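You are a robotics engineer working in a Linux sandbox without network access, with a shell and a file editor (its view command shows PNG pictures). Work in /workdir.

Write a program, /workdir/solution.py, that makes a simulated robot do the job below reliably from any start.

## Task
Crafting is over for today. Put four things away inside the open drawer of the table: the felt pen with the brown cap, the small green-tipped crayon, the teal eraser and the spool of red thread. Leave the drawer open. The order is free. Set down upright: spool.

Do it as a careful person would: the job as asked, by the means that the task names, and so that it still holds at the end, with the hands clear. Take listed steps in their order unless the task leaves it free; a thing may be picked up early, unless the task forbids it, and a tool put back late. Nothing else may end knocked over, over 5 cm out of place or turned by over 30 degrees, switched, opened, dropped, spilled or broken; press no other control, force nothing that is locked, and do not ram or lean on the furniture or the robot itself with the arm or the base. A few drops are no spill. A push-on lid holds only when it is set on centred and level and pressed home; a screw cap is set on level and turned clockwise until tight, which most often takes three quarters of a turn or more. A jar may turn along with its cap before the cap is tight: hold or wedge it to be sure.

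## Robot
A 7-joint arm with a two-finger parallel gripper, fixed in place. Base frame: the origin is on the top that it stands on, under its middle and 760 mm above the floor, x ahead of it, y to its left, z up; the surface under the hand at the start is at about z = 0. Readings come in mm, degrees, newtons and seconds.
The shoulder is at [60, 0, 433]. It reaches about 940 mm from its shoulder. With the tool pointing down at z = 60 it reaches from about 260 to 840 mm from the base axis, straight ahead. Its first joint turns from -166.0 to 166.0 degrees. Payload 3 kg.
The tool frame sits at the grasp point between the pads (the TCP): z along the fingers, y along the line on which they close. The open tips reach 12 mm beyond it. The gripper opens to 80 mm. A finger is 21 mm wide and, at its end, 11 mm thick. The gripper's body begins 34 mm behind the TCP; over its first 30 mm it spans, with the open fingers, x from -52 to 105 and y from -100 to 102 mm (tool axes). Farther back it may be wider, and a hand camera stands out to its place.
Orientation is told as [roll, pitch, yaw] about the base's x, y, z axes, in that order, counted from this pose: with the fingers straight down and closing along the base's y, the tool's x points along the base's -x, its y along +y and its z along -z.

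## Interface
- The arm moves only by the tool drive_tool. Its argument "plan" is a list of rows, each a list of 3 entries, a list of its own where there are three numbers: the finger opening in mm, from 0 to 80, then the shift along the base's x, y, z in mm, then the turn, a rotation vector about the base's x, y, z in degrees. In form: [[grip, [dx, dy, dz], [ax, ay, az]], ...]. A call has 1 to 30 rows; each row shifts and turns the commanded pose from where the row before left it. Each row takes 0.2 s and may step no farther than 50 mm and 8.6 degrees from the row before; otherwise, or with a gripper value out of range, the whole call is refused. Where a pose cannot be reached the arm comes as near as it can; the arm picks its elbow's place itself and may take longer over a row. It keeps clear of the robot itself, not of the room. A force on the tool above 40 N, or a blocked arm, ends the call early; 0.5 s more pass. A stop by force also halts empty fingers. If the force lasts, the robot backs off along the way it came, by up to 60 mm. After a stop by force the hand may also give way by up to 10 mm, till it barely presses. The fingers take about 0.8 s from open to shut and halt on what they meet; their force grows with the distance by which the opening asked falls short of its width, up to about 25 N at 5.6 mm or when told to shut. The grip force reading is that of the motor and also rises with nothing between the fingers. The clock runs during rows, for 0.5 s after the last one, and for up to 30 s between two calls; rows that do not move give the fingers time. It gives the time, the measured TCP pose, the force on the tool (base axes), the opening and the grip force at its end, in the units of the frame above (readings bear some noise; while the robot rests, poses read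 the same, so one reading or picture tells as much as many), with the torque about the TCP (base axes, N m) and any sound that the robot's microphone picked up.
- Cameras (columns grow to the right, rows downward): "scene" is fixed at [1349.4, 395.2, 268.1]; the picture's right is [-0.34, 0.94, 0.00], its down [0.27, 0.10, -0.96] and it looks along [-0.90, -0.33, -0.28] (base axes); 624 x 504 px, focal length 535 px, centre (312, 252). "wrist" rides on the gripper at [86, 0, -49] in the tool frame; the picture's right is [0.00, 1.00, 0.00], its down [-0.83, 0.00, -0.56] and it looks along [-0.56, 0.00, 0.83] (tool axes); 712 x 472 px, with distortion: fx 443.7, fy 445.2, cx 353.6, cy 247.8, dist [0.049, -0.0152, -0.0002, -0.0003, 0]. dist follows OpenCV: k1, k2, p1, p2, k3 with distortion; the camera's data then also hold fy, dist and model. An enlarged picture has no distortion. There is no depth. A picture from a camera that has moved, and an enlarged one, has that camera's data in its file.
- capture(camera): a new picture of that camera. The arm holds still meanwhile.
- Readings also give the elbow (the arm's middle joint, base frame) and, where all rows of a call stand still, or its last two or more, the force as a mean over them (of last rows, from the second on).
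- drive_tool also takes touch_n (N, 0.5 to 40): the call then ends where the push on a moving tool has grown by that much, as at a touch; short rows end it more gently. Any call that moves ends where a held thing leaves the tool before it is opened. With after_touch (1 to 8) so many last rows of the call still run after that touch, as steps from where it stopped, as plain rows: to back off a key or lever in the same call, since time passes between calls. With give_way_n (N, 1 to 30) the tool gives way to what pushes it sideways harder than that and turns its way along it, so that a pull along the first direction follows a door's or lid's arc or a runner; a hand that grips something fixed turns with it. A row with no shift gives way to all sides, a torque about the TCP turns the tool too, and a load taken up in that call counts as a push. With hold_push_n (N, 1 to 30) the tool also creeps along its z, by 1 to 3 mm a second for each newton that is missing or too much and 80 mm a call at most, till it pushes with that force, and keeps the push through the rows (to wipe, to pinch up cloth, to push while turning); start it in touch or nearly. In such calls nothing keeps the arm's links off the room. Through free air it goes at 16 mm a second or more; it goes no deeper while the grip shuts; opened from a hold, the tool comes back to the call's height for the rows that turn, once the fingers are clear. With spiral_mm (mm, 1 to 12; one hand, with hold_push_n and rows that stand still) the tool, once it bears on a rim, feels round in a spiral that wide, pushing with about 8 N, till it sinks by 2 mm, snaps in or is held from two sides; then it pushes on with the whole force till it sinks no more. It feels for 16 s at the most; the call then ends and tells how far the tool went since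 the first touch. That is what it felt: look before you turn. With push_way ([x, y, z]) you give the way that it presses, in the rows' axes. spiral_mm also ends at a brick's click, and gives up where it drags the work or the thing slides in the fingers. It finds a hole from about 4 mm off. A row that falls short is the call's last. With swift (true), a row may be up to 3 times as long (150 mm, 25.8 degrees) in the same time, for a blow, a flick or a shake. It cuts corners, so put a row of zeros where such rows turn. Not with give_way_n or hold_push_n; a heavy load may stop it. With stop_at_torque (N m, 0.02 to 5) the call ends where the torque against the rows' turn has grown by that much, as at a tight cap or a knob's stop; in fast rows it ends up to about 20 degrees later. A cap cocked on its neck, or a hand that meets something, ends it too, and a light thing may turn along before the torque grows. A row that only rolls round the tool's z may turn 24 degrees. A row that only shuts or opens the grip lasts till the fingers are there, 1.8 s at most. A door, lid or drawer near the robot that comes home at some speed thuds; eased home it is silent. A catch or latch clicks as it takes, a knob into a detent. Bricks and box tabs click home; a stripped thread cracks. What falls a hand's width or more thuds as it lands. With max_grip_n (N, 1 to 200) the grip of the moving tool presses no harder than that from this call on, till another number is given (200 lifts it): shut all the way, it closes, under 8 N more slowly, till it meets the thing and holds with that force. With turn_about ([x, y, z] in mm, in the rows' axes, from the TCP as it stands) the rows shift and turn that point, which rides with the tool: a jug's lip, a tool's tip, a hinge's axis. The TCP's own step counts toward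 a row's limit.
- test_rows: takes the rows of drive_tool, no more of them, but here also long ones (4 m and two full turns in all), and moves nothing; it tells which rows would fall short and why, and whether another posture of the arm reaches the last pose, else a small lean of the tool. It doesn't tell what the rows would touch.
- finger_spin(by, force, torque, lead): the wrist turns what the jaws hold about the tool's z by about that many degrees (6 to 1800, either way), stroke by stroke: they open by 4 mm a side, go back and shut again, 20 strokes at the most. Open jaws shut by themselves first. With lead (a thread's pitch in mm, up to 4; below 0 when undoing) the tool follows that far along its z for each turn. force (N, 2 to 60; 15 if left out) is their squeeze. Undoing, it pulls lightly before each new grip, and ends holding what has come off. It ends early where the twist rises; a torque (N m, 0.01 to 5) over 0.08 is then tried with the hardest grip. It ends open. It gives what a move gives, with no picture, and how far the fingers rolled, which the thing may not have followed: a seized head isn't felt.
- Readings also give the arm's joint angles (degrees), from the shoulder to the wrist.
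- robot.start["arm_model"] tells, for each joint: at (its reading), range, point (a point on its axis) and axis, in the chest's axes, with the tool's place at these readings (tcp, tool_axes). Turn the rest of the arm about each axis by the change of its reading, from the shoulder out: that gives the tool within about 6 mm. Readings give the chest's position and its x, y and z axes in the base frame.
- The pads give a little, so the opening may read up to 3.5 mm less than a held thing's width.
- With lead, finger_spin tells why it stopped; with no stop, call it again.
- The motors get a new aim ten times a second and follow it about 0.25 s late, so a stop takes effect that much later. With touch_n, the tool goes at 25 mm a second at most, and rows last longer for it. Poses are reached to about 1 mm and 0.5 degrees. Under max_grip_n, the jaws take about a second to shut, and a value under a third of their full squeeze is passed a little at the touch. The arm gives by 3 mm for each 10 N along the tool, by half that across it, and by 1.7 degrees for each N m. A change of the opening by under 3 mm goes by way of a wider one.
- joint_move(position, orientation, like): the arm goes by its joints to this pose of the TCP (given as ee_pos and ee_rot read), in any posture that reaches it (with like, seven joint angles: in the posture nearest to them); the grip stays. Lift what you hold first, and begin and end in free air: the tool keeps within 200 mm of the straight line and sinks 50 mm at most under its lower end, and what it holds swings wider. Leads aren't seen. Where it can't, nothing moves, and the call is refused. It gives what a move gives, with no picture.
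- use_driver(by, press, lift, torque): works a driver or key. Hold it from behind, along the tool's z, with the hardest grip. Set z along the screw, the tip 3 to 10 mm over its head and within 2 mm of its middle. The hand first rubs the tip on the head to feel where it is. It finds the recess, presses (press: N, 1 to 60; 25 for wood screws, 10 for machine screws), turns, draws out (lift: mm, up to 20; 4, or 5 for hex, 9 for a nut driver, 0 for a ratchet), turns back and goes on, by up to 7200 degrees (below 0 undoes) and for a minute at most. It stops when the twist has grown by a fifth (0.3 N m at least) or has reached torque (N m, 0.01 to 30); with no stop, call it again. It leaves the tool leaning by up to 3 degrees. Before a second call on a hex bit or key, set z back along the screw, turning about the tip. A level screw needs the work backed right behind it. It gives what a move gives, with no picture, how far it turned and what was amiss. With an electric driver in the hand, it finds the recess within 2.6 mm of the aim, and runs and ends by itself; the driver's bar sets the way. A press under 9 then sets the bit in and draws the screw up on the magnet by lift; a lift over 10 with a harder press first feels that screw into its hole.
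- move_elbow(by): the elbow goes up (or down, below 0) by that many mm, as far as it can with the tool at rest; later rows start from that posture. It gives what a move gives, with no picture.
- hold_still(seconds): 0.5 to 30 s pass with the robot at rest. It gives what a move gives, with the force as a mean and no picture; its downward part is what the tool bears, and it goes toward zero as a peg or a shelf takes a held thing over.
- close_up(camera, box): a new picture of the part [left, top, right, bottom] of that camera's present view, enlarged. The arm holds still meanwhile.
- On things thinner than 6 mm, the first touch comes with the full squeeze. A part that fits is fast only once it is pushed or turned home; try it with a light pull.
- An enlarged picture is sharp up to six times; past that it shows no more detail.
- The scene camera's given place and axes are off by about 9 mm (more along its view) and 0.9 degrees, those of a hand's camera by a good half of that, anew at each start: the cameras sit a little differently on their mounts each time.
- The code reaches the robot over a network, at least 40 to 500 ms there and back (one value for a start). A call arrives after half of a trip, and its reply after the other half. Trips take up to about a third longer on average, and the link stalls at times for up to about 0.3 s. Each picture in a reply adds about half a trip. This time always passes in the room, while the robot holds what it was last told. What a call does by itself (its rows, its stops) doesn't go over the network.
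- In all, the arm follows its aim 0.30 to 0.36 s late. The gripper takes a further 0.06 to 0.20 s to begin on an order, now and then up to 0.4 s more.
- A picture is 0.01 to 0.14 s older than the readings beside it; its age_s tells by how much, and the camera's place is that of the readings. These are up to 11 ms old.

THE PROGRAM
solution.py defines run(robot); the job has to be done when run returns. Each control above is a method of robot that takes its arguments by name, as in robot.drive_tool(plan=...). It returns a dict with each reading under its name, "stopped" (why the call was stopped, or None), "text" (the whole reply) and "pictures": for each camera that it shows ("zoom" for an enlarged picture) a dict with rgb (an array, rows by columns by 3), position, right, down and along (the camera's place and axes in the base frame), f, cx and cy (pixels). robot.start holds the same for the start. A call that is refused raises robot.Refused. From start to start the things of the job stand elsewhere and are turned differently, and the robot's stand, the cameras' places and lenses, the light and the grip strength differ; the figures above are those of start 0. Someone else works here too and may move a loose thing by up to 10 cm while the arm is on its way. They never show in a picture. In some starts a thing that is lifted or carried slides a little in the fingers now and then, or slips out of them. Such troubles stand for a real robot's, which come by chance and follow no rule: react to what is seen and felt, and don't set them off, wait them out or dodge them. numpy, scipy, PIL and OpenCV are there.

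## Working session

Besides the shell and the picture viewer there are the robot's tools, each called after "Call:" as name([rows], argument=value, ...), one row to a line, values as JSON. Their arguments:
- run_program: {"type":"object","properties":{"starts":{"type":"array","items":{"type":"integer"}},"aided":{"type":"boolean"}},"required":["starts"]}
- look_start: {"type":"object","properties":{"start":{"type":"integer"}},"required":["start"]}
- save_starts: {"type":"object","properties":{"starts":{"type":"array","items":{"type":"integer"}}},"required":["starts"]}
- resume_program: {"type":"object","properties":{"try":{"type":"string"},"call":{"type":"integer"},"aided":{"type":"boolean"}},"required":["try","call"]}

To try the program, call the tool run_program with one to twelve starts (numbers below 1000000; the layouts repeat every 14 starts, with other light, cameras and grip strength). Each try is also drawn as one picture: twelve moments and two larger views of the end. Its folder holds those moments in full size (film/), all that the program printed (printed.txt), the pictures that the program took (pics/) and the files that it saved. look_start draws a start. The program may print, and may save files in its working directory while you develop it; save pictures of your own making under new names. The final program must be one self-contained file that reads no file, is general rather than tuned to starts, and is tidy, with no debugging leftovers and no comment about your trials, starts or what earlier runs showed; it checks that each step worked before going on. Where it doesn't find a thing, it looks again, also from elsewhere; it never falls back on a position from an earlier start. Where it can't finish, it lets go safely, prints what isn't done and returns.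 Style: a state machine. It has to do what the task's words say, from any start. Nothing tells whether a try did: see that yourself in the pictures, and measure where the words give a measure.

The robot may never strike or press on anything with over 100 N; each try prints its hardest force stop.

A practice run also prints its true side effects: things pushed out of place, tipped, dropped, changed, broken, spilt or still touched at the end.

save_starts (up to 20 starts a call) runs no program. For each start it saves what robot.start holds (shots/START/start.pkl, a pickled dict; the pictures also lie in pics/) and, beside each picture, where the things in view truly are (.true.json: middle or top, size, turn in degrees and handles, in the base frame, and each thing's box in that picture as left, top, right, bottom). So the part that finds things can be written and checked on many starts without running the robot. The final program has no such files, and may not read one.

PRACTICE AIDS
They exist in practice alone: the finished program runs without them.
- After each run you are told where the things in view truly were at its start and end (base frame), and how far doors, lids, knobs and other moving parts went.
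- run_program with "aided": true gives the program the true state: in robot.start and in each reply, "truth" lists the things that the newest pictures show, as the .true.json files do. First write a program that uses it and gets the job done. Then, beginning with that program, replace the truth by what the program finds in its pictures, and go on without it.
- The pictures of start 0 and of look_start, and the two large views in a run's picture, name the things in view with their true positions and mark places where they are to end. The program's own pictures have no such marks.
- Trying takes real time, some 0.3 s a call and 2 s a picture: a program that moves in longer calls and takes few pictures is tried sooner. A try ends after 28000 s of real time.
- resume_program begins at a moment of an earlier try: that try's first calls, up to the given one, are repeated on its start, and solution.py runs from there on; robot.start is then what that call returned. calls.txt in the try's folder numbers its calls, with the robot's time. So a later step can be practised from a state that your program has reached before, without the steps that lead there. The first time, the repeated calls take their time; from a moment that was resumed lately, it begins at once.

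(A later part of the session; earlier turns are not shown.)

```bash
cd /workdir && ls && wc -l src/* && cat build.sh && cat src/70_job.py
```

```text
V0.pkl
__pycache__
build.sh
calib0.py
core.py
data.py
dbg.py
det.pkl
ed.py
evaldet.py
evaldrawer.py
evalplan.py
geo.py
mont.py
mounts.pkl
pics
probe_head.py
runs
shots
showdet.py
solution.py
src
src_v1
start0
tr.sh
viz
  179 src/10_head.py
   84 src/20_arm.py
  146 src/30_camera.py
  330 src/40_things.py
  120 src/50_drawer.py
  278 src/60_plan.py
  393 src/70_job.py
   40 src/collect.py
   66 src/tail.py
 1636 total
#!/bin/bash
cd /workdir; cat src/[0-9][0-9]_*.py > core.py
if [ "$1" = dev ]; then cat core.py src/tail.py $2 > solution.py; fi
if [ "$1" = final ]; then cp core.py solution.py; fi
python3 -m py_compile core.py


# ---------------------------------------------------------------- the job

class State(Enum):
    SURVEY = auto()
    CHOOSE = auto()
    SEARCH = auto()
    LOCATE = auto()
    APPROACH = auto()
    GRIP = auto()
    CARRY = auto()
    SET_DOWN = auto()
    LET_GO = auto()
    INSPECT = auto()
    FINISH = auto()
    DONE = auto()


@dataclass(eq=False)
class Errand:
    """What is known of one of the things to put away."""
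    kind: Kind
    thing: Thing = None                             # where it was last seen or left
    leads: list = field(default_factory=list)       # where to look for it, the likeliest first
    doubles: list = field(default_factory=list)     # other things that look like it
    refused: list = field(default_factory=list)     # grasps that the hand could not take
    stowed: bool = False
    deferred: bool = False
    tries: int = 0
    steady: int = 0                                 # missed grasps after which it still was in the same place
    searches: int = 0

    @property
    def open(self):
        return not self.stowed and self.tries <= MOST_TRIES and (bool(self.leads) or self.searches < MOST_SEARCHES)

    def is_double(self, thing):
        return any(length(thing.centre - other.centre) < 25 for other in self.doubles)

    def allows(self, pose):
        return not any(length(pose[:2] - other[:2]) < 6 and length(pose[3:] - other[3:]) < 8 for other in self.refused)


class Job:
    """The state machine: each state is a method that returns the next state."""

    def __init__(self, robot):
        self.robot, self.arm, self.camera = robot, Arm(robot), Camera()
        self.errands = [Errand(kind) for kind in KINDS]
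        self.errand = self.drawer = self.litter = None
        self.grasp = self.held = None
        self.spots = []         # poses for setting the held thing down, the best first
        self.free = []          # places on the table from which a thing was taken
        self.searched = {}      # the views taken of each patch of the table in searches
        self.surveys = 0

    def run(self):
        state = State.SURVEY
        for step in itertools.count():
            if step == MOST_STEPS:
                state = State.FINISH
            try:
                state = getattr(self, state.name.lower())()
            except self.robot.Refused as refusal:
                print(f"The robot refused a call: {refusal}")
                state = State.DONE if state is State.FINISH else State.FINISH
            if state is State.DONE:
                break
        left = [errand.kind.name for errand in self.errands if not errand.stowed]
        print("Not put away: " + ", ".join(left) if left else "All four things are in the drawer.")

    # ---- moving and looking

    def rise(self):
        """Takes the hand straight up to where it can travel."""
        for _ in range(2):
            if self.arm.pose[2] < LOOKING_HEIGHT - 10:
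                self.arm.go(brought_in_reach(at_least(self.arm.pose, LOOKING_HEIGHT)), 25)

    def untwist(self):
        """Takes the hand up and the arm into its plain posture."""
        self.rise()
        angle = azimuth(self.arm.pose)
        place = SHOULDER * [1, 1, 0] + 420 * heading(angle) + 270 * UP
        ready = np.array([*place, np.clip(self.arm.pose[3], angle - 60, angle + 150), 0, 0])
        self.arm.go(ready, 40)
        self.arm.swing(ready)

    def travel(self, pose, grip):
        """Takes the empty hand to a pose over the things."""
        self.rise()
        if self.arm.glide(swept(self.arm.pose, pose, 45), grip):
            return True
        self.untwist()
        return self.arm.glide(swept(self.arm.pose, pose, 45), grip)

    def look(self):
        return View(self.robot.capture(camera="wrist")["pictures"]["wrist"], self.arm.width, self.camera)

    def look_at(self, points, distance, slant, used):
        pose = outlook(self.drawer, points, distance, slant, self.arm.pose, used)
        if pose is not None:
            self.travel(pose, grip=0)
        return self.look()

    def look_round(self):
        """Views of all that is within reach; each round takes them from other places than the one before."""
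        angles = np.arange(-105.0, 106.0, 21.0) * (-1 if azimuth(self.arm.pose) > 0 else 1)
        pitches = np.resize(np.roll([0.0, 28.0], self.surveys), len(angles))
        poses = pose_of(SHOULDER * [1, 1, 0] + 380 * heading(angles) + 430 * UP, pitched(angles, pitches))
        self.surveys += 1
        self.travel(poses[np.abs(angles - azimuth(self.arm.pose)).argmin()], grip=0)
        self.travel(poses[0], grip=0)
        views = []
        for pose in poses:
            if not self.arm.swing(pose):
                self.travel(pose, grip=0)
            views.append(self.look())
        return views

    def look_into_drawer(self):
        xs, ys = np.array([10, self.drawer.depth - 30]), np.array([-1, 1]) * (DRAWER_HALF - 20)
        floor = grid(span(*xs, 50), span(*ys, 90), [DRAWER_FLOOR])
        rim = grid(xs + [-10, 50], ys * 1.2, [DRAWER_RIM])
        views = []
        for _ in range(2):
            views.append(self.look_at(self.drawer.placed(np.vstack([floor, rim])), 430, 18, views))
        return views

    def look_over(self, place):
        """A view of the patch of table round the place, from elsewhere than in earlier searches."""
        used = self.searched.setdefault(tuple(place.round()), [])
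        used.append(self.look_at(place + grid([-170, 0, 170], [-170, 0, 170], [0]), 430, 20, used))
        return used[-1:]

    def search_views(self, near):
        """Views, a few at a time, round a thing's last place, of the drawer, and of all the table within reach."""
        patches = self.drawer.placed(grid([-130, -380], np.arange(-1500, 1501, 250), [0]))
        patches = patches[(np.abs(length(patches - SHOULDER * [1, 1, 0]) - 520) < 330) & (patches[:, 0] > 0)]
        if near is not None:
            yield self.look_over(near.centre) + self.look_over(near.centre)
        yield self.look_into_drawer()
        for patch in patches[np.abs(azimuth(patches) - azimuth(self.arm.pose)).argsort()]:
            yield self.look_over(patch)

    # ---- what the views and the readings tell

    def sightings(self, errand, views):
        return [(thing, view) for view in views for thing in sightings(errand.kind, view, self.drawer.supports)
                if not errand.is_double(thing)]

    def leads_in(self, errand, seen):
        """The sighted places that are worth a close look; those that two views agree on come first."""
        twice = agreed(seen)
        errand.doubles += [thing for thing in twice if thing.sureness > SURE and not self.drawer.bears(thing, doubt=12)]
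        leads = []
        for thing in sorted(twice + [thing for thing, _ in seen],
                            key=lambda thing: thing.toppled - (thing in twice) / 3 - thing.sureness):
            if thing.sureness > SURE and all(length(thing.centre - other.centre) > 55 for other in leads + errand.doubles):
                leads.append(thing)
        return leads

    def room(self, with_others=True):
        others = [errand.thing for errand in self.errands if errand is not self.errand and errand.thing
                  and (errand.stowed or with_others)]
        return Room(self.drawer, [self.litter] + [box_round(thing) for thing in others])

    def spots_for(self, thing, grasp):
        held = thing.seen_from(grasp)
        if thing.toppled:
            return table_spots(held, self.room(), self.free or [thing.centre])
        later = [errand.kind for errand in self.errands if errand.open and errand is not self.errand]
        return best_spots(held, later, self.room())

    def checked(self, thing):
        """The thing as a new view shows it, as it was if the view cannot tell, or None if it has gone."""
        view = self.look()
        now = tracked(thing, view)
        if now.sureness > SURE / 2 and length(now.centre - thing.centre) < 7:
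            return now
        return thing if self.errand.steady > 1 or not shows_colour(thing, view) else None

    def holding(self):
        return self.arm.width > 4.0

    def lost(self, thing):
        """The thing is not where it should be: it has to be looked for round this place."""
        self.held = None
        self.errand.thing, self.errand.leads = thing, [thing]
        return State.LOCATE

    def missed(self):
        """The grasp came to nothing: the thing is looked for again, and then taken in another way."""
        self.errand.refused.append(self.grasp)
        return self.lost(self.errand.thing)

    def dropped(self):
        """The thing has left the fingers and lies somewhere under them."""
        print(f"The {self.errand.kind.name} slipped out of the fingers.")
        thing = self.held.carried_to(self.arm.pose)
        return self.lost(thing.resting_on(self.drawer.level_under(thing.centre)))

    def next_spot(self):
        """The spot cannot be had: the held thing goes to the next best."""
        self.errand.tries += 1
        self.spots.pop(0)
        return State.CARRY if self.spots and self.errand.tries < MOST_TRIES else State.FINISH

    def lift_towards(self, spot):
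        """Lifts the held thing and takes it over the spot; False if it does not get there."""
        arm = self.arm
        start, end = (at_least(pose, CARRYING_HEIGHT + pose[2] - self.held.carried_to(pose).bottom)
                      for pose in (arm.pose, spot))
        arm.go(brought_in_reach(start), 12)
        return self.holding() and arm.glide(way_between(arm.pose, end, self.drawer)) and self.holding()

    # ---- the states

    def survey(self):
        """Looks round, calibrates the camera, and finds the drawer and leads to the things."""
        views = self.look_round()
        for view in views:
            self.camera.learn_from(view)
        self.camera.calibrate()
        self.drawer = found_drawer(views)
        close = self.look_into_drawer()
        for view in close:
            self.camera.learn_from(view)
        self.camera.calibrate()
        self.drawer = fitted_drawer(fitted_drawer(self.drawer, self.camera.views, 3, 20), close, 1.5, 8)
        if self.drawer.sureness < 0.45:
            print("The open drawer was not found in this round of views.")
            return State.SURVEY if self.surveys < MOST_SEARCHES else State.FINISH
        self.litter = Litter(self.drawer, close)
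        for errand in self.errands:
            errand.leads = self.leads_in(errand, self.sightings(errand, views + close))
            errand.thing = errand.leads[0] if errand.leads else None
        return State.CHOOSE

    def choose(self):
        """Takes up the next errand; a thing that has not been seen at all is searched for first."""
        errands = [errand for errand in self.errands if errand.open]
        if not errands:
            return State.FINISH
        self.errand = min(errands, key=lambda errand: errand.thing is not None or errand.searches > 0)
        if self.arm.twisted:
            self.untwist()
        return State.LOCATE if self.errand.leads else State.SEARCH

    def search(self):
        """Looks for the thing from new places; the first search ends at the first good lead."""
        errand, seen = self.errand, []
        errand.searches += 1
        for views in self.search_views(errand.thing):
            seen += self.sightings(errand, views)
            if errand.searches == 1 and any(thing.sureness > 2 * SURE for thing, _ in seen):
                break
        errand.leads = self.leads_in(errand, seen)
        errand.thing = errand.thing or next(iter(errand.leads), None)
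        return State.CHOOSE

    def locate(self):
        """Takes close views of the likeliest place till two of them agree on the thing."""
        errand = self.errand
        lead = errand.leads.pop(0)
        views, seen, thing = [], [], None
        while thing is None and len(views) < (5 if seen else 3):
            target = surest(thing for thing, view in seen if view is views[-1]) or lead
            points = np.vstack([np.tile(target.centre, (8, 1)), target.centre + 110 * heading(np.arange(0, 360, 45))])
            views.append(self.look_at(points, 260, 30, views))
            seen += self.sightings(errand, views[-1:])
            thing = surest(thing for thing in agreed(seen) if thing.sureness > SURE and self.drawer.bears(thing))
        if thing is None:
            return State.CHOOSE
        errand.steady = errand.steady + 1 if errand.refused and length(thing.centre - lead.centre) < 5 else 0
        level = DRAWER_FLOOR if self.drawer.holds(thing) else 0.0
        errand.thing = thing.resting_on(level) if thing.bottom < level + 8 else thing
        errand.doubles += [other for other in errand.leads if length(other.centre - thing.centre) > 55]
        errand.leads, errand.searches = [], 0
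        errand.stowed = self.drawer.holds(thing) and not thing.toppled
        return State.CHOOSE if errand.stowed else State.APPROACH

    def approach(self):
        """Plans the grip and where to set the thing down, and takes the open hand close over it."""
        errand, thing, arm = self.errand, self.errand.thing, self.arm
        options = [option for option in grasps(thing, self.room(), arm.pose) if errand.allows(option[1])]
        if not errand.deferred and any(other.open for other in self.errands if other is not errand):
            alone = grasps(thing, self.room(with_others=False), arm.pose)
            if alone and (not options or options[0][0] > alone[0][0] + 1.0):
                errand.deferred, errand.leads = True, [thing]
                self.errands.sort(key=lambda other: other is errand)
                return State.CHOOSE
        errand.tries += 1
        self.spots = []
        for _, self.grasp in options[:12]:
            if arm.can_follow(np.vstack([swept(arm.pose, at_least(self.grasp, LOOKING_HEIGHT), 60, 20), self.grasp])):
                self.spots = self.spots_for(thing, self.grasp)
            if self.spots:
                break
        if not self.spots or errand.tries > MOST_TRIES:
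            errand.leads = [thing]
            self.untwist()
            return State.CHOOSE
        hover = withdrawn(self.grasp, 70)
        if not (self.travel(at_least(hover, LOOKING_HEIGHT), thing.seen_from(self.grasp).width + GRIP_PLAY)
                and arm.go(hover, 10, touch=3)):
            return self.missed()
        now = self.checked(thing)
        if now is None:
            return self.missed()
        errand.thing = now
        swing = turn(wrapped(bearing(now.axes[:, 1]) - bearing(thing.axes[:, 1])) * UP)
        self.grasp = pose_of(now.centre + swing @ (self.grasp[:3] - thing.centre), swing @ attitude(self.grasp))
        return State.GRIP

    def grip(self):
        """Goes down round the thing, feels for the surface under a flat one, and shuts the fingers."""
        thing, arm = self.errand.thing, self.arm
        flat = thing.kind is not SPOOL
        if not arm.follow([withdrawn(self.grasp, 50), raised(self.grasp, 5 * flat)], touch=3):
            return self.missed()
        if flat:
            free = arm.go(raised(self.grasp, -5), 1, touch=2)
            arm.go(self.grasp if free else raised(arm.pose, TIP_GAP), 5)
        if self.checked(thing) is None:
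            return self.missed()
        arm.set_grip(0)
        held = thing.seen_from(arm.pose)
        if abs(arm.width - held.width) > 6 or not self.holding():
            arm.set_grip(max(arm.width, held.width) + RELEASE_PLAY)
            return self.missed()
        self.held = held.moved([0, -held.centre[1], 0])
        if abs(thing.bottom) < 1:
            self.free.append(thing.centre)
        return State.CARRY

    def carry(self):
        """Takes the thing over its spot and makes sure that the arm can go down there."""
        if self.lift_towards(self.spots[0]) and self.arm.can_follow(straight(self.arm.pose, self.spots[0], 30)):
            return State.SET_DOWN
        if self.holding():
            self.untwist()
        return self.next_spot() if self.holding() else self.dropped()

    def set_down(self):
        """Lowers the thing till it touches, at about the height where it should."""
        arm, spot = self.arm, self.spots[0]
        if arm.go(raised(spot, MOST_SLIDE), 10, touch=3):
            arm.go(raised(spot, -6), 1, touch=2)
        if not self.holding():
            return self.dropped()
        if length(arm.pose[:2] - spot[:2]) > 6 or arm.pose[2] > spot[2] + MOST_SLIDE:
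            return self.next_spot()
        return State.LET_GO

    def let_go(self):
        arm, errand = self.arm, self.errand
        thing = self.held.carried_to(arm.pose)
        arm.set_grip(arm.width + RELEASE_PLAY + 2)
        arm.go(raised(arm.pose, 35), 8)
        self.held = None
        errand.thing = thing.resting_on(self.drawer.level_under(thing.centre))
        errand.stowed = self.drawer.holds(errand.thing)
        return State.INSPECT if errand.stowed else self.lost(errand.thing)

    def inspect(self):
        """Looks into the drawer. What is not plainly where it was put, and the spool always, gets a closer look."""
        views = self.look_into_drawer()
        self.litter = Litter(self.drawer, views)
        for errand in self.errands:
            if errand.stowed:
                thing = surest(tracked(errand.thing, view) for view in views)
                if thing.sureness > SURE and self.drawer.holds(thing) and errand.kind is not SPOOL:
                    errand.thing = thing
                else:
                    errand.stowed, errand.leads = False, [errand.thing]
        return State.CHOOSE

    def finish(self):
        """Puts anything still held back where it was taken, and takes the hand clear."""
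        arm = self.arm
        if self.held:
            self.lift_towards(self.grasp)
            arm.go(raised(arm.pose, self.drawer.level_under(arm.pose) - arm.pose[2]), 3, touch=2)
            arm.set_grip(arm.width + RELEASE_PLAY)
        self.untwist()
        arm.set_grip(80)
        return State.DONE


def run(robot):
    Job(robot).run()
```

```bash
cd /workdir && cat src/10_head.py src/20_arm.py src/30_camera.py
```

```text
"""Put the felt pen, the green crayon, the eraser and the spool away in the open drawer.

The hand camera surveys the table, calibrates itself on what it sees and finds the drawer
and the things by fitting their shapes. A state machine then moves one thing at a time,
looks after every step, and ends with a look into the drawer.

Lengths are in mm and angles in degrees. A hand pose is [x, y, z, yaw, tilt x, tilt y].
"""
import itertools
from dataclasses import dataclass, field, replace
from enum import Enum, auto
from functools import cached_property

import cv2
import numpy as np
from scipy.optimize import least_squares
from scipy.spatial.transform import Rotation

# The robot
TOOL_DOWN = np.diag([-1.0, 1.0, -1.0])
SHOULDER = np.array([60.0, 0.0, 433.0])
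UPPER_ARM, FOREARM, FOREARM_KINK = 326.6, 392.8, 12.1
WRIST_BACK, WRIST_ASIDE, WRIST_RADIUS = 207.0, 88.0, 60.0
STRETCH = (210.0, 712.0)
ROLL = (-108.0, 198.0)
FINGER_TIP = 12.0
CAMERA_AT = np.array([86.0, 0.0, -49.0])
CAMERA_AXES = np.array([[0.0, -0.827, -0.562], [1.0, 0.0, 0.0], [0.0, -0.562, 0.827]])

# The furniture
DRAWER_FLOOR, DRAWER_RIM, PANEL_TOP = -113.0, -40.0, -30.0
DRAWER_HALF, WALL, PANEL, ROUNDING = 195.0, 10.0, 19.0, 2.0

# The way of working
LOOKING_HEIGHT = 125.0      # the hand travels and looks from no lower than this
CLUTTER_HEIGHT = 180.0      # and from no lower than this behind the table's front strip
FRONT_STRIP, BACK_LIMIT = 300.0, 500.0      # from the table's edge; the hand looks from no farther back
CARRYING_HEIGHT = 60.0      # of a carried thing's underside, over the table
TIP_GAP = 1.2               # between the finger tips and the surface while they shut
GRIP_PLAY = 18.0            # by which the fingers are wider than the thing on the way to it
RELEASE_PLAY = 10.0         # by which they open to let go
MOST_SLIDE = 14.0           # by which a held thing may touch down sooner than planned
STEEP_PITCHES = (-28, 50)   # the hand's steepest leans over a flat surface
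RIGHTS_ITSELF = 12.0        # a tilt from which the spool settles upright when let go
SURE = 0.25                 # the sureness from which a thing counts as seen
MOST_TRIES, MOST_SEARCHES, MOST_STEPS = 10, 3, 300

UP = np.array([0.0, 0.0, 1.0])


# ---------------------------------------------------------------- geometry

def heading(angle):
    """Level unit vector(s) at this angle from the base's x."""
    a = np.radians(angle)
    return np.stack([np.cos(a), np.sin(a), np.zeros_like(a)], -1)


def bearing(vector):
    vector = np.asarray(vector)
    return np.degrees(np.arctan2(vector[..., 1], vector[..., 0]))


def azimuth(point):
    return bearing(np.asarray(point)[..., :2] - SHOULDER[:2])


def wrapped(angle, low=-180.0):
    return (angle - low) % 360.0 + low


def length(vectors):
    return np.linalg.norm(vectors, axis=-1)


def shortfall(value, ample):
    """0 from an ample value on, 1 at none."""
    return np.maximum(1 - value / ample, 0) ** 2


def turn(rotation_vector):
    return Rotation.from_rotvec(np.asarray(rotation_vector, float), degrees=True).as_matrix()


def grid(*axes):
    """All combinations of the values, one in each row."""
    return np.stack(np.meshgrid(*axes, indexing="ij"), -1).reshape(-1, len(axes)).astype(float)


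def span(low, high, step):
    return np.linspace(low, high, int(np.ceil((high - low) / step)) + 1)


def attitude(pose):
    """The tool's axes, as columns, for one pose or many."""
    pose = np.asarray(pose, float)
    tilt = np.concatenate([pose[..., 4:6], np.zeros_like(pose[..., :1])], -1)
    return turn(tilt) @ turn(pose[..., 3:4] * UP) @ TOOL_DOWN


def pose_of(position, axes):
    """The pose(s) with this position and these tool axes, the yaw wound as the wrist has it."""
    pivot = np.cross(-UP, axes[..., 2])
    sine = np.maximum(length(pivot), 1e-9)
    tilt = pivot * (np.degrees(np.arctan2(sine, -axes[..., 2, 2])) / sine)[..., None]
    yaw = bearing(-(turn(-tilt) @ axes)[..., 0])
    yaw = azimuth(position) + wrapped(yaw - azimuth(position), sum(ROLL) / 2 - 180)
    return np.concatenate([position, yaw[..., None], tilt[..., :2]], -1)


def pitched(yaw, pitch):
    """Tool axes; a positive pitch lifts the camera's side."""
    return turn(np.multiply.outer(yaw, UP)) @ turn(np.multiply.outer(pitch, [0, 1, 0])) @ TOOL_DOWN


def raised(pose, by):
    return pose + np.array([0, 0, by, 0, 0, 0])


def withdrawn(pose, by):
    """The pose, moved back along the fingers."""
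    return pose - np.append(by * attitude(pose)[:, 2], np.zeros(3))


def at_least(pose, height):
    return raised(pose, max(height - pose[2], 0))


def wrist_of(pose, axes):
    """Where the forearm meets the wrist."""
    along = axes[..., 2]
    hub = pose[..., :3] - WRIST_BACK * along
    inward = SHOULDER - hub
    inward = inward - along * np.sum(inward * along, -1, keepdims=True)
    return hub + WRIST_ASIDE * inward / length(inward)[..., None]


def strain(pose, axes):
    """A cost that grows near the limits of the arm's joints and is infinite beyond them."""
    arm = wrist_of(pose, axes) - SHOULDER
    stretch, roll = length(arm), pose[..., 3] - azimuth(pose)
    at_wrist = np.arccos(np.clip((stretch ** 2 + FOREARM ** 2 - UPPER_ARM ** 2) / (2 * stretch * FOREARM), -1, 1))
    lean = np.arcsin(np.sum(axes[..., 2] * heading(azimuth(pose)), -1))
    bend = 90 - FOREARM_KINK + np.degrees(np.arcsin(arm[..., 2] / stretch) - at_wrist + lean)
    within = ((stretch > STRETCH[0]) & (stretch < STRETCH[1]) & (roll > ROLL[0]) & (roll < ROLL[1])
              & (np.abs(azimuth(pose)) < 125))
    cost = (shortfall(STRETCH[1] - stretch, 25) + shortfall(stretch - STRETCH[0], 50) + shortfall(bend, 25) / 2
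            + shortfall(np.minimum(roll - ROLL[0], ROLL[1] - roll), 40))
    return np.where(within, cost, np.inf)


def brought_in_reach(poses):
    """The poses, shifted towards or away from the robot as far as the arm needs it."""
    poses = np.array(poses, float)
    arm = wrist_of(poses, attitude(poses)) - SHOULDER
    near, far = (np.sqrt(np.maximum(limit ** 2 - arm[..., 2] ** 2, 0)) for limit in STRETCH)
    out = heading(azimuth(poses))
    now = np.sum(arm * out, -1)
    poses[..., :3] += out * (np.clip(now, near, far) - now)[..., None]
    return poses


def straight(a, b, step, turn_step=7.0):
    """Poses along the line from a (left out) to b."""
    count = max(length(b[:3] - a[:3]) / step, (abs(b[3] - a[3]) + length(b[4:] - a[4:])) / turn_step)
    return np.linspace(a, b, int(count) + 2)[1:]


def swept(a, b, step, turn_step=7.0):
    """Poses from a (left out) to b on a curve round the robot."""
    ends = np.array([a, b])
    angle, radius = azimuth(ends), length(ends[:, :2] - SHOULDER[:2])
    way = length(np.array([np.radians(np.ptp(angle)) * radius.max(), np.ptp(radius), b[2] - a[2]]))
    count = max(way / step, (abs(b[3] - a[3]) + length(b[4:] - a[4:])) / turn_step)
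    poses = np.linspace(a, b, int(count) + 2)
    poses[:, :2] = (SHOULDER + heading(np.linspace(*angle, len(poses)))
                    * np.linspace(*radius, len(poses))[:, None])[:, :2]
    poses[:-1] = brought_in_reach(poses[:-1])
    return poses[1:]


# ---------------------------------------------------------------- the arm

class Arm:
    """Moves the hand along poses and keeps the newest readings."""

    def __init__(self, robot):
        self.robot = robot
        self.reading = robot.start
        self.grip = float(np.clip(self.width, 0, 80))

    @property
    def pose(self):
        axes = Rotation.from_euler("xyz", self.reading["ee_rot"], degrees=True).as_matrix()
        return pose_of(np.array(self.reading["ee_pos"], float), axes @ TOOL_DOWN)

    @property
    def width(self):
        return float(self.reading["gripper_width"])

    @property
    def elbow_astray(self):
        """Whether the elbow has left the upright plane through the shoulder and the hand."""
        return abs(np.cross(heading(azimuth(self.pose)), self.reading["elbow"] - SHOULDER)[2]) > 70

    @property
    def twisted(self):
        return abs(self.reading["joint angles"][2]) > 30

    def plan(self, path):
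        """The rows that lead from the first pose through the others."""
        axes = attitude(path)
        turns = Rotation.from_matrix(axes[1:] @ axes[:-1].swapaxes(1, 2)).as_rotvec(degrees=True)
        return [[self.grip, s.tolist(), t.tolist()] for s, t in zip(np.diff(path[:, :3], axis=0), turns)]

    def follow(self, poses, grip=None, touch=None):
        """Goes through the poses. False if the arm was stopped or fell short."""
        if grip is not None:
            self.grip = float(np.clip(grip, 0, 80))
        path = [self.pose]
        for pose in poses:
            path.extend(straight(path[-1], pose, 49.0, 8.4))
        options = {} if touch is None else {"touch_n": touch}
        for first in range(0, len(path) - 1, 30):
            part = np.array(path[first:first + 31])
            self.reading = self.robot.drive_tool(plan=self.plan(part), **options)
            if self.reading["stopped"] or length(self.pose[:3] - part[-1, :3]) > 8:
                return False
        return True

    def glide(self, poses, grip=None):
        """Follows the poses through free air, and lifts the elbow back whenever it strays."""
        for part in np.array_split(poses, len(poses) // 12 + 1):
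            if self.elbow_astray:
                self.reading = self.robot.move_elbow(by=300)
            if not self.follow(part, grip):
                return False
        return True

    def go(self, pose, step, grip=None, touch=None):
        """Goes straight to the pose in rows of this length."""
        return self.follow(straight(self.pose, pose, step), grip, touch)

    def set_grip(self, opening):
        self.follow([self.pose], grip=opening)

    def swing(self, pose):
        """Goes by the joints to the pose, with the elbow up and the arm untwisted."""
        like = np.array(self.robot.start["joint angles"], float)
        like[[0, 2, 4, 6]] = azimuth(pose), 0, 0, azimuth(pose) - pose[3]
        angles = Rotation.from_matrix(attitude(pose) @ TOOL_DOWN).as_euler("xyz", degrees=True)
        try:
            self.reading = self.robot.joint_move(position=pose[:3].tolist(), orientation=angles.tolist(),
                                                 like=like.tolist())
        except self.robot.Refused:
            return False
        return not self.reading["stopped"]

    def can_follow(self, poses):
        """Asks the robot whether it reaches all of the poses."""
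        path = np.vstack([self.pose, poses])
        chosen = np.unique(np.linspace(0, len(path) - 1, 31).round().astype(int))
        return not self.robot.test_rows(plan=self.plan(path[chosen])).get("would fall short")


# ---------------------------------------------------------------- the hand camera

def finger_corners(opening, side):
    """The outline of one finger in tool axes: the corners of its end and of its root."""
    end = grid([-10.5, 10.5], [0, 11], [FINGER_TIP, -8])
    root = grid([-10.5, 10.5], [10, 27], [-34])
    return (np.vstack([end, root]) + [0, opening / 2, 0]) * [1, side, 1]


def shades_of(rgb):
    """log(R/G), log(B/G) and log brightness of each pixel."""
    logs = np.log(rgb.astype(np.float32) + 12)
    return np.dstack([logs[..., 0] - logs[..., 1], logs[..., 2] - logs[..., 1], logs.mean(2)])


class View:
    """One picture of the hand camera, freed of distortion."""

    def __init__(self, picture, opening, camera):
        self.camera = camera
        self.told_place = np.array(picture["position"], float)
        self.told_axes = np.column_stack([picture[key] for key in ("right", "down", "along")])
        self.focal = np.array([picture["f"], picture.get("fy", picture["f"])], float)
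        self.middle = np.array([picture["cx"], picture["cy"]], float)
        self.size = np.array(picture["rgb"].shape[1::-1])
        lens = np.diag([*self.focal, 1.0])
        lens[:2, 2] = self.middle
        distortion = np.array(picture.get("dist", np.zeros(5)), float)
        maps = cv2.initUndistortRectifyMap(lens, distortion, None, lens, tuple(self.size), cv2.CV_32FC1)
        self.rgb = cv2.remap(np.ascontiguousarray(picture["rgb"]), *maps, cv2.INTER_CUBIC,
                             borderMode=cv2.BORDER_REPLICATE)
        self.framed = (maps[0] >= 0) & (maps[0] <= self.size[0] - 1) & (maps[1] >= 0) & (maps[1] <= self.size[1] - 1)
        self.opening = opening
        self.settle()

    def settle(self):
        """Takes over the camera's present calibration and masks the fingers."""
        self.place = self.told_place + self.told_axes @ self.camera.mount[:3]
        self.axes = self.told_axes @ turn(self.camera.mount[3:])
        fingers = np.zeros(self.framed.shape, np.uint8)
        tool = self.told_axes @ CAMERA_AXES.T
        for side in (-1, 1):
            corners = self.told_place + (finger_corners(self.opening, side) - CAMERA_AT) @ tool.T
            cv2.fillConvexPoly(fingers, cv2.convexHull(self.pixels(corners).astype(np.int32)), 1)
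        slack = 15 if self.camera.calibrated else 61
        self.clear = self.framed & (cv2.dilate(fingers, np.ones((slack, slack), np.uint8)) == 0)

    @cached_property
    def edges(self):
        """From 0 to 1, how sharply the colour changes at each pixel."""
        shades = shades_of(cv2.GaussianBlur(self.rgb, (0, 0), 0.9)) * np.float32([2.5, 2.5, 1])
        slopes = np.dstack([cv2.Sobel(shades, -1, *order, scale=0.125) for order in ((1, 0), (0, 1))])
        return np.tanh(length(slopes) / 0.14)

    def pixels(self, points):
        seen = (np.asarray(points, float) - self.place) @ self.axes
        return np.clip(seen[..., :2] / np.maximum(seen[..., 2:], 1.0), -9, 9) * self.focal + self.middle

    def rays(self, pixels):
        flat = (np.asarray(pixels, float) - self.middle) / self.focal
        return np.concatenate([flat, np.ones_like(flat[..., :1])], -1) @ self.axes.T

    def on_level(self, pixels, height):
        """Where the pixels' rays meet the level plane at this height."""
        rays = self.rays(pixels)
        return self.place + rays * ((height - self.place[2]) / np.minimum(rays[..., 2], -0.05))[..., None]

    def scale(self, point):
        """The size of a pixel at this point."""
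        return (point - self.place) @ self.axes[:, 2] / self.focal[0]

    def sample(self, layer, points):
        """The layer's values at the points, and whether each of them is in clear view."""
        at = self.pixels(points).astype(np.float32)
        shape = at.shape[:-1]
        at = at.reshape(-1, shape[-1], 2)
        values = cv2.remap(layer, at, None, cv2.INTER_LINEAR, borderMode=cv2.BORDER_REPLICATE)
        clear = cv2.remap(self.clear.view(np.uint8), at, None, cv2.INTER_NEAREST)
        return values.reshape(shape + layer.shape[2:]), clear.reshape(shape) > 0


class Camera:
    """Takes views, and works out from them how the camera really sits on the hand."""

    MOUNT_DOUBT = np.array([3.0, 3.0, 3.0, 0.35, 0.35, 0.35])

    def __init__(self):
        self.mount = np.zeros(6)
        self.calibrated = False
        self.views, self.marks, self.pairs = [], [], []

    def learn_from(self, view):
        """Keeps the view for the calibration and pairs its marks with those of earlier views."""
        grey = cv2.cvtColor(view.rgb, cv2.COLOR_RGB2GRAY)
        finder = cv2.SIFT_create(900, contrastThreshold=0.008, enable_precise_upscale=True)
        points, looks = finder.detectAndCompute(grey, view.clear.view(np.uint8))
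        if len(points) < 2:
            points, looks = [], np.zeros((0, 128), np.float32)
        flat = (np.array([p.pt for p in points]).reshape(-1, 2) - view.middle) / view.focal
        rays = np.column_stack([flat, np.ones(len(flat))])
        for other, (other_rays, other_looks) in enumerate(self.marks):
            if len(rays) and len(other_rays):
                self.pairs += [(len(self.views), other, *rays[best.queryIdx], *other_rays[best.trainIdx])
                               for best, second in cv2.BFMatcher().knnMatch(looks, other_looks, k=2)
                               if best.distance < 0.75 * second.distance]
        self.views.append(view)
        self.marks.append((rays, looks))

    def calibrate(self):
        """Finds the mount at which the rays of paired marks meet, those on the table at z = 0."""
        places = np.array([view.told_place for view in self.views])
        axes = np.array([view.told_axes for view in self.views])

        def meeting(mount, pairs):
            ends = []
            for index, rays in ((pairs[:, 0].astype(int), pairs[:, 2:5]), (pairs[:, 1].astype(int), pairs[:, 5:])):
                ways = np.einsum("nij,nj->ni", axes[index] @ turn(mount[3:]), rays)
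                ends += [places[index] + axes[index] @ mount[:3], ways / length(ways)[:, None]]
            a, way_a, b, way_b = ends
            normal = np.cross(way_a, way_b)
            sine = length(normal) + 1e-9
            far_a, far_b = (np.sum(np.cross(b - a, way) * normal, 1) / sine ** 2 for way in (way_b, way_a))
            pixel = np.hypot(far_a, far_b) / self.views[0].focal[0]
            height = (a[:, 2] + far_a * way_a[:, 2] + b[:, 2] + far_b * way_b[:, 2]) / 2
            sound = (np.minimum(far_a, far_b) > 110) & (sine > 0.08) & (height > DRAWER_FLOOR - 30)
            return np.sum((b - a) * normal, 1) / sine / pixel, height, sine / pixel, sound

        pairs = np.array(self.pairs).reshape(-1, 8)
        mount = self.mount
        for limit in (12, 4, 2, 1.5):
            miss, height, _, sound = meeting(mount, pairs)
            good = sound & (np.abs(miss) < limit)
            if good.sum() < 30:
                return
            kept, on_table = pairs[good], (np.abs(height[good]) < 2.0) & (limit < 3)

            def errors(trial):
                miss, height, sharpness, _ = meeting(trial, kept)
                return np.concatenate([miss, 0.5 * (height * sharpness)[on_table], 0.5 * trial / self.MOUNT_DOUBT])

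            mount = least_squares(errors, mount, loss="soft_l1", f_scale=0.4, x_scale=self.MOUNT_DOUBT).x
        self.mount, self.calibrated = mount, True
        for view in self.views:
            view.settle()
```

```bash
cd /workdir && cat src/40_things.py
```

```text
# ---------------------------------------------------------------- the things and how they look

@dataclass(frozen=True)
class Colour:
    """A colour, told by log(R/G), log(B/G) and log brightness."""
    weights: tuple      # their mix that sets the colour off from its surroundings
    usual: float        # by how much it usually does
    faint: float        # by how much at least
    tint: tuple         # range of the green-to-magenta tint, which no lamp changes
    warmth: tuple       # range of log(R/B)
    trust: float = 1.0

    def fits(self, shades):
        tint, warmth = shades[..., 0] + 0.8 * shades[..., 1], shades[..., 0] - shades[..., 1]
        return ((tint > self.tint[0]) & (tint < self.tint[1])
                & (warmth > self.warmth[0]) & (warmth < self.warmth[1]))


GREEN = Colour((-1.0, -0.8, 0.0), 0.35, 0.16, (-2.0, -0.11), (-0.30, 0.42))
TEAL = Colour((-1.0, 0.0, 0.0), 0.50, 0.16, (-3.0, -0.14), (-3.0, -0.17))
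RED = Colour((1.0, 0.8, 0.0), 0.70, 0.25, (0.38, 3.0), (0.45, 3.0))
BROWN = Colour((1.0, 0.8, -0.1), 0.28, 0.12, (0.11, 0.46), (0.03, 0.62))
BLUE = Colour((-1.0, 0.6, 0.0), 0.16, 0.07, (-0.20, 0.03), (-0.50, 0.10))
WHITE = Colour((-0.5, 0.7, 1.0), 0.40, 0.25, (-0.15, 0.20), (-0.30, 0.40), trust=0.3)


def rod(start, end, radius, end_radius=None):
    """Corner points of a cylinder or cone along x."""
    ring = heading(np.arange(0, 360, 22.5))[:, [2, 0, 1]]
    return np.vstack([ring * radius + [start, 0, 0], ring * (end_radius or radius) + [end, 0, 0]])


def block(start, end, width, height):
    return grid([start, end], [-width / 2, width / 2], [-height / 2, height / 2])


@dataclass(frozen=True, eq=False)
class Kind:
    """What a thing is: coloured parts in a row along x; the first is the one to search for."""
    name: str
    parts: tuple
    size: tuple
    postures: tuple     # turns from lying flat in which it rests
    patch: tuple        # range of the area that its first part shows

    @property
    def corners(self):
        return np.vstack([points for _, points in self.parts])


FLAT, ON_EDGE, ON_END = (0, 0, 0), (90, 0, 0), (0, -90, 0)
PEN = Kind("felt pen", ((BROWN, rod(43, 85.5, 5.4)), (BLUE, np.vstack([rod(-83, -71, 1.2, 4.2), rod(0, 43, 4.6)]))),
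           (171, 10, 10), (FLAT,), (110, 900))
CRAYON = Kind("crayon", ((GREEN, rod(29, 46, 3.8, 1.7)), (WHITE, rod(-41, 29, 4.1)), (GREEN, rod(-46, -41, 3.8))),
              (92, 8, 8), (FLAT,), (12, 300))
ERASER = Kind("eraser", ((TEAL, block(-30, 8.5, 22.5, 12.4)), (WHITE, block(8.5, 31, 22, 12))),
              (62, 22, 12), (FLAT, ON_EDGE), (250, 2000))
SPOOL = Kind("spool", ((RED, rod(-18, 18, 12.7)), (WHITE, rod(18, 21.5, 14)), (WHITE, rod(-21.5, -18, 14))),
             (43, 28, 28), (ON_END, FLAT), (20, 1700))
KINDS = (PEN, CRAYON, ERASER, SPOOL)


@dataclass(frozen=True, eq=False)
class Thing:
    """A thing at a place; sureness tells from 0 to 1 how well the pictures bear it out."""
    kind: Kind
    centre: np.ndarray
    axes: np.ndarray
    sureness: float = 0.0

    def placed(self, points):
        return self.centre + points @ self.axes.T

    def moved(self, shift, rotation=(0, 0, 0)):
        return replace(self, centre=self.centre + shift, axes=cv2.Rodrigues(np.radians(rotation))[0] @ self.axes)

    def seen_from(self, pose):
        """The thing in the axes of the tool at this pose."""
        return replace(self, centre=(self.centre - pose[:3]) @ attitude(pose), axes=attitude(pose).T @ self.axes)

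    def carried_to(self, pose):
        """The thing, given in tool axes, with the tool at this pose."""
        return replace(self, centre=pose[:3] + attitude(pose) @ self.centre, axes=attitude(pose) @ self.axes)

    @property
    def bottom(self):
        return self.placed(self.kind.corners)[:, 2].min()

    @property
    def top(self):
        return self.placed(self.kind.corners)[:, 2].max()

    @property
    def width(self):
        """Its size along y: between the pads, for a thing in tool axes."""
        return self.kind.size[np.abs(self.axes[1]).argmax()]

    @property
    def upright(self):
        return abs(self.axes[2, 0]) > 0.75

    @property
    def toppled(self):
        return self.kind is SPOOL and not self.upright

    @property
    def tips(self):
        """The height over its bottom to which the finger tips reach when they grip it."""
        if self.kind is not SPOOL:
            return TIP_GAP
        return 17.0 if self.upright else 5.0

    def resting_on(self, level):
        return self.moved((level - self.bottom) * UP)


class Cutout:
    """The part of a view round some guesses of a thing, with the evidence for each of its colours."""

    PIXELS = 22000

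    def __init__(self, view, guesses, margin=12.0):
        self.view, self.kind = view, guesses[0].kind
        corners = np.vstack([guess.placed(self.kind.corners) for guess in guesses])
        outline = np.clip(view.pixels(corners), -20, view.size + 20)
        scale = max(view.scale(guesses[0].centre), 0.05)
        middle, size, angle = cv2.minAreaRect(outline.astype(np.float32))
        size = np.array(size) + 2 * margin / scale
        zoom = np.sqrt(self.PIXELS / size.prod())
        self.warp = cv2.getRotationMatrix2D(middle, angle, zoom)
        self.warp[:, 2] += size * zoom / 2 - middle
        size = tuple((size * zoom).astype(int))
        self.pixel = scale / zoom
        smooth = cv2.GaussianBlur(view.rgb, (0, 0), max(0.5 / zoom, 0.5))
        self.shades = shades_of(cv2.warpAffine(smooth, self.warp, size))
        self.clear = cv2.warpAffine(view.clear.view(np.uint8), self.warp, size, flags=cv2.INTER_NEAREST) > 0
        window = np.ones((int((1.7 * self.kind.size[1] + 6) / self.pixel) | 1,) * 2, np.uint8)
        self.colours, contrasts = [colour for colour, _ in self.kind.parts], {}
        for colour in set(self.colours):
            layer = self.shades @ np.float32(colour.weights)
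            layer[~self.clear] = np.percentile(layer[self.clear], 30) if self.clear.any() else 0
            contrasts[colour] = layer - cv2.morphologyEx(cv2.medianBlur(layer, 5), cv2.MORPH_OPEN, window)
        self.contrasts = [contrasts[colour] for colour in self.colours]
        self.weigh([colour.usual for colour in self.colours])

    def weigh(self, levels):
        """Sets the contrast that counts as full evidence for each part."""
        self.evidence = [np.clip(contrast / level, 0, 1) for contrast, level in zip(self.contrasts, levels)]
        self.gains = np.array([(colour.trust * (evidence - 0.5) * self.clear).ravel()
                               for colour, evidence in zip(self.colours, self.evidence)])

    def adapted(self, thing):
        """The cutout, weighed by how much each part stands out here; parts of one colour cannot differ much."""
        levels = [(colour, max(np.percentile(contrast[inside], 75), colour.faint) if inside.any() else 0.0)
                  for colour, contrast, inside in zip(self.colours, self.contrasts, self.masks(thing))]
        self.weigh([max(level, 0.6 * max(most for other, most in levels if other is colour)) or colour.usual
                    for colour, level in levels])
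        return self

    def draw(self, thing):
        """The number of the part that each pixel would show."""
        drawn = np.zeros(self.clear.shape, np.uint8)
        eye = (self.view.place - thing.centre) @ thing.axes[:, 0]
        parts = [(number, points) for number, (_, points) in enumerate(self.kind.parts, 1)]
        for number, points in sorted(parts, key=lambda p: -max(p[1][0, 0] - eye, eye - p[1][-1, 0])):
            at = self.view.pixels(thing.placed(points)) @ self.warp[:, :2].T + self.warp[:, 2]
            cv2.fillConvexPoly(drawn, cv2.convexHull((at * 16).astype(np.int32)), number, shift=4)
        return drawn

    def part_scores(self, thing):
        drawn = self.draw(thing).ravel()
        covered = np.flatnonzero(drawn)
        parts = drawn[covered] - 1
        return np.bincount(parts, self.gains[parts, covered], len(self.kind.parts))

    def score(self, thing):
        return self.part_scores(thing).sum()

    def masks(self, thing):
        """For each part, the pixels in clear view that would show it."""
        drawn = self.draw(thing)
        return [(drawn == number + 1) & self.clear for number in range(len(self.colours))]

    def area(self, mask):
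        return mask.sum() * self.pixel ** 2

    def sureness(self, thing):
        """How well the worst of the coloured parts fills its place and no more, in its own hue.

        White parts have a lesser say, since glare looks like them.
        """
        blur = 1.0 + 2.0 * self.view.scale(thing.centre)
        outside = self.draw(thing) == 0
        past_ends = [outside & (self.draw(thing.moved(side * (blur + 5) * thing.axes[:, 0])) > 0) for side in (-1, 1)]
        marks, whiteness, whites_fit = [], 0.0, True
        for colour, evidence, inside in zip(self.colours, self.evidence, self.masks(thing)):
            if self.area(inside) < 12:
                continue
            hue = colour.fits(np.median(self.shades[inside & (evidence >= np.median(evidence[inside]))], axis=0))
            if colour is not WHITE:
                away = self.distance(inside)
                around = self.clear & (away > blur) & (away < blur + 5)
                zones = [(around, 80)] + [(around & past, 30) for past in past_ends]
                spill = max((np.percentile(evidence[zone], share) for zone, share in zones if self.area(zone) > 8), default=0)
                marks.append((evidence[inside].mean() - spill) * hue)
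            elif self.area(inside) > 150:
                whiteness, whites_fit = evidence[inside].mean() - 0.6, whites_fit and hue
        return min(marks, default=0.0) * (1 + whiteness / 3) * (1.0 if whites_fit else 0.3)

    def distance(self, mask):
        return cv2.distanceTransform((~mask).view(np.uint8), cv2.DIST_L2, 3) * self.pixel


def fitted(thing, views, moves, rounds=(3.0, 1.0)):
    """The thing, moved by multiples of the given (shift, rotation) steps till it matches the views."""
    moves = [(np.array(shift, float), np.array(rotation, float)) for shift, rotation in moves]
    for size in rounds:
        cutouts = [Cutout(view, [thing]).adapted(thing) for view in views]
        best = sum(cutout.score(thing) for cutout in cutouts)
        for step in (size, size / 2, size / 4):
            for _ in range(5):
                before = best
                for (shift, rotation), sign in itertools.product(moves, (step, -step)):
                    trial = thing.moved(shift * sign, rotation * sign)
                    score = sum(cutout.score(trial) for cutout in cutouts)
                    if score > best:
                        thing, best = trial, score
                if best == before:
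                    break
    return replace(thing, sureness=float(np.mean([Cutout(view, [thing]).adapted(thing).sureness(thing) for view in views])))


def surest(things):
    return max(things, key=lambda thing: thing.sureness, default=None)


def level_moves(thing):
    """Steps of about 1 mm that leave the thing on its support."""
    still = np.zeros(3)
    if thing.upright:
        return [(heading(0), still), (heading(90), still)]
    along = heading(bearing(thing.axes[:, 0]))
    across, half = np.cross(UP, along), thing.kind.size[0] / 2
    swing = UP * np.degrees(1 / half)
    return [(along, still), (across, still), (across / 2, swing / 2), (across / 2, -swing / 2)]


def tracked(thing, view):
    """The thing as the view shows it, if it is still about where it was."""
    return fitted(thing, [view], level_moves(thing))


def shows_colour(thing, view):
    """Whether enough of the thing's coloured parts is in the view to tell if it is there."""
    cutout = Cutout(view, [thing])
    return any(colour is not WHITE and cutout.area(inside) > 40 + 3 * thing.kind.size[1]
               for colour, inside in zip(cutout.colours, cutout.masks(thing)))


def alike(a, b):
    """Whether two things are at about one place in one posture, if perhaps end for end."""
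    return (length(a.centre - b.centre) < 25 and abs(a.axes[:, 0] @ b.axes[:, 0]) > 0.9
            and abs(a.axes[2] @ b.axes[2]) > 0.9)


def distinct(things):
    """The things, the surest first, without those that are like a surer one."""
    things = sorted(things, key=lambda thing: -thing.sureness)
    return [thing for number, thing in enumerate(things) if not any(alike(thing, other) for other in things[:number])]


def share_in_view(thing, view):
    ends = np.outer(np.linspace(-0.5, 0.5, 11), [thing.kind.size[0], 0, 0])
    return view.sample(view.rgb, thing.placed(ends))[1].mean()


def sightings(kind, view, supports):
    """Everything in the view that looks like the kind; supports(view, pixel) tells what it may lie on."""
    colour, points = kind.parts[0]
    patches = colour.fits(shades_of(cv2.GaussianBlur(view.rgb, (0, 0), 0.8))) & view.clear
    _, _, stats, middles = cv2.connectedComponentsWithStats(patches.view(np.uint8))
    found = []
    for area, pixel in zip(stats[1:, cv2.CC_STAT_AREA], middles[1:]):
        for level, posture in itertools.product(supports(view, pixel) if area >= 4 else [], kind.postures):
            rest = turn(posture)
            anchor = view.on_level(pixel, level - (kind.corners @ rest.T)[:, 2].min())
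            if not kind.patch[0] < area * view.scale(anchor) ** 2 < kind.patch[1]:
                continue
            angles = [0.0] if posture == ON_END else np.linspace(0, 360, int(kind.size[0] * 0.6), endpoint=False)
            guesses = [Thing(kind, anchor - axes[:, 0] * points[:, 0].mean(), axes)
                       for axes in turn(np.outer(angles, UP)) @ rest]
            cutout = Cutout(view, guesses)
            scores = np.array([cutout.part_scores(guess) for guess in guesses])
            coloured = [own is not WHITE for own, _ in kind.parts]
            tries = [guesses[n] for n in {scores.sum(1).argmax(), scores[:, coloured].sum(1).argmax()}]
            rough = surest(fitted(guess, [view], level_moves(guess), rounds=(4.0,)) for guess in tries)
            if rough.sureness > 0.05:
                found.append(fitted(rough, [view], level_moves(rough), rounds=(1.5,)))
    return distinct(thing for thing in found if thing.sureness > 0.12 and share_in_view(thing, view) == 1)


def crossing(things, views):
    """Where the lines of sight to the things meet, and by how much they miss each other."""
    ways = [(thing.centre - view.place) / length(thing.centre - view.place) for thing, view in zip(things, views)]
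    across = np.array([np.eye(3) - np.outer(way, way) for way in ways])
    places = np.array([view.place for view in views])
    point = np.linalg.lstsq(across.sum(0), np.einsum("nij,nj->i", across, places), rcond=None)[0]
    return point, length(np.einsum("nij,nj->ni", across, point - places)).sum()


def agreed(seen):
    """The things, with their heights, on which two views from well apart agree; seen lists (thing, view)."""
    def apart(pair):
        a, b = ((thing.centre - view.place) / length(thing.centre - view.place) for thing, view in pair)
        return np.degrees(np.arccos(min(a @ b, 1.0)))

    found = []
    for pair in sorted(itertools.combinations(seen, 2), key=apart, reverse=True):
        (a, b), views = zip(*pair)
        parallel = a.axes[:, 0] @ b.axes[:, 0]
        if views[0] is views[1] or apart(pair) < 19 or (abs(parallel) if a.kind is SPOOL else parallel) < 0.97:
            continue
        centre, miss = crossing((a, b), views)
        known = any(alike(thing, replace(a, centre=centre)) for thing in found)
        if miss < 7 and length(centre - a.centre) < 60 and not known:
            centre, _ = crossing([tracked(replace(a, centre=centre), view) for view in views], views)
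            found.append(fitted(replace(a, centre=centre), views, level_moves(a), rounds=(1.0,)))
    return found
```

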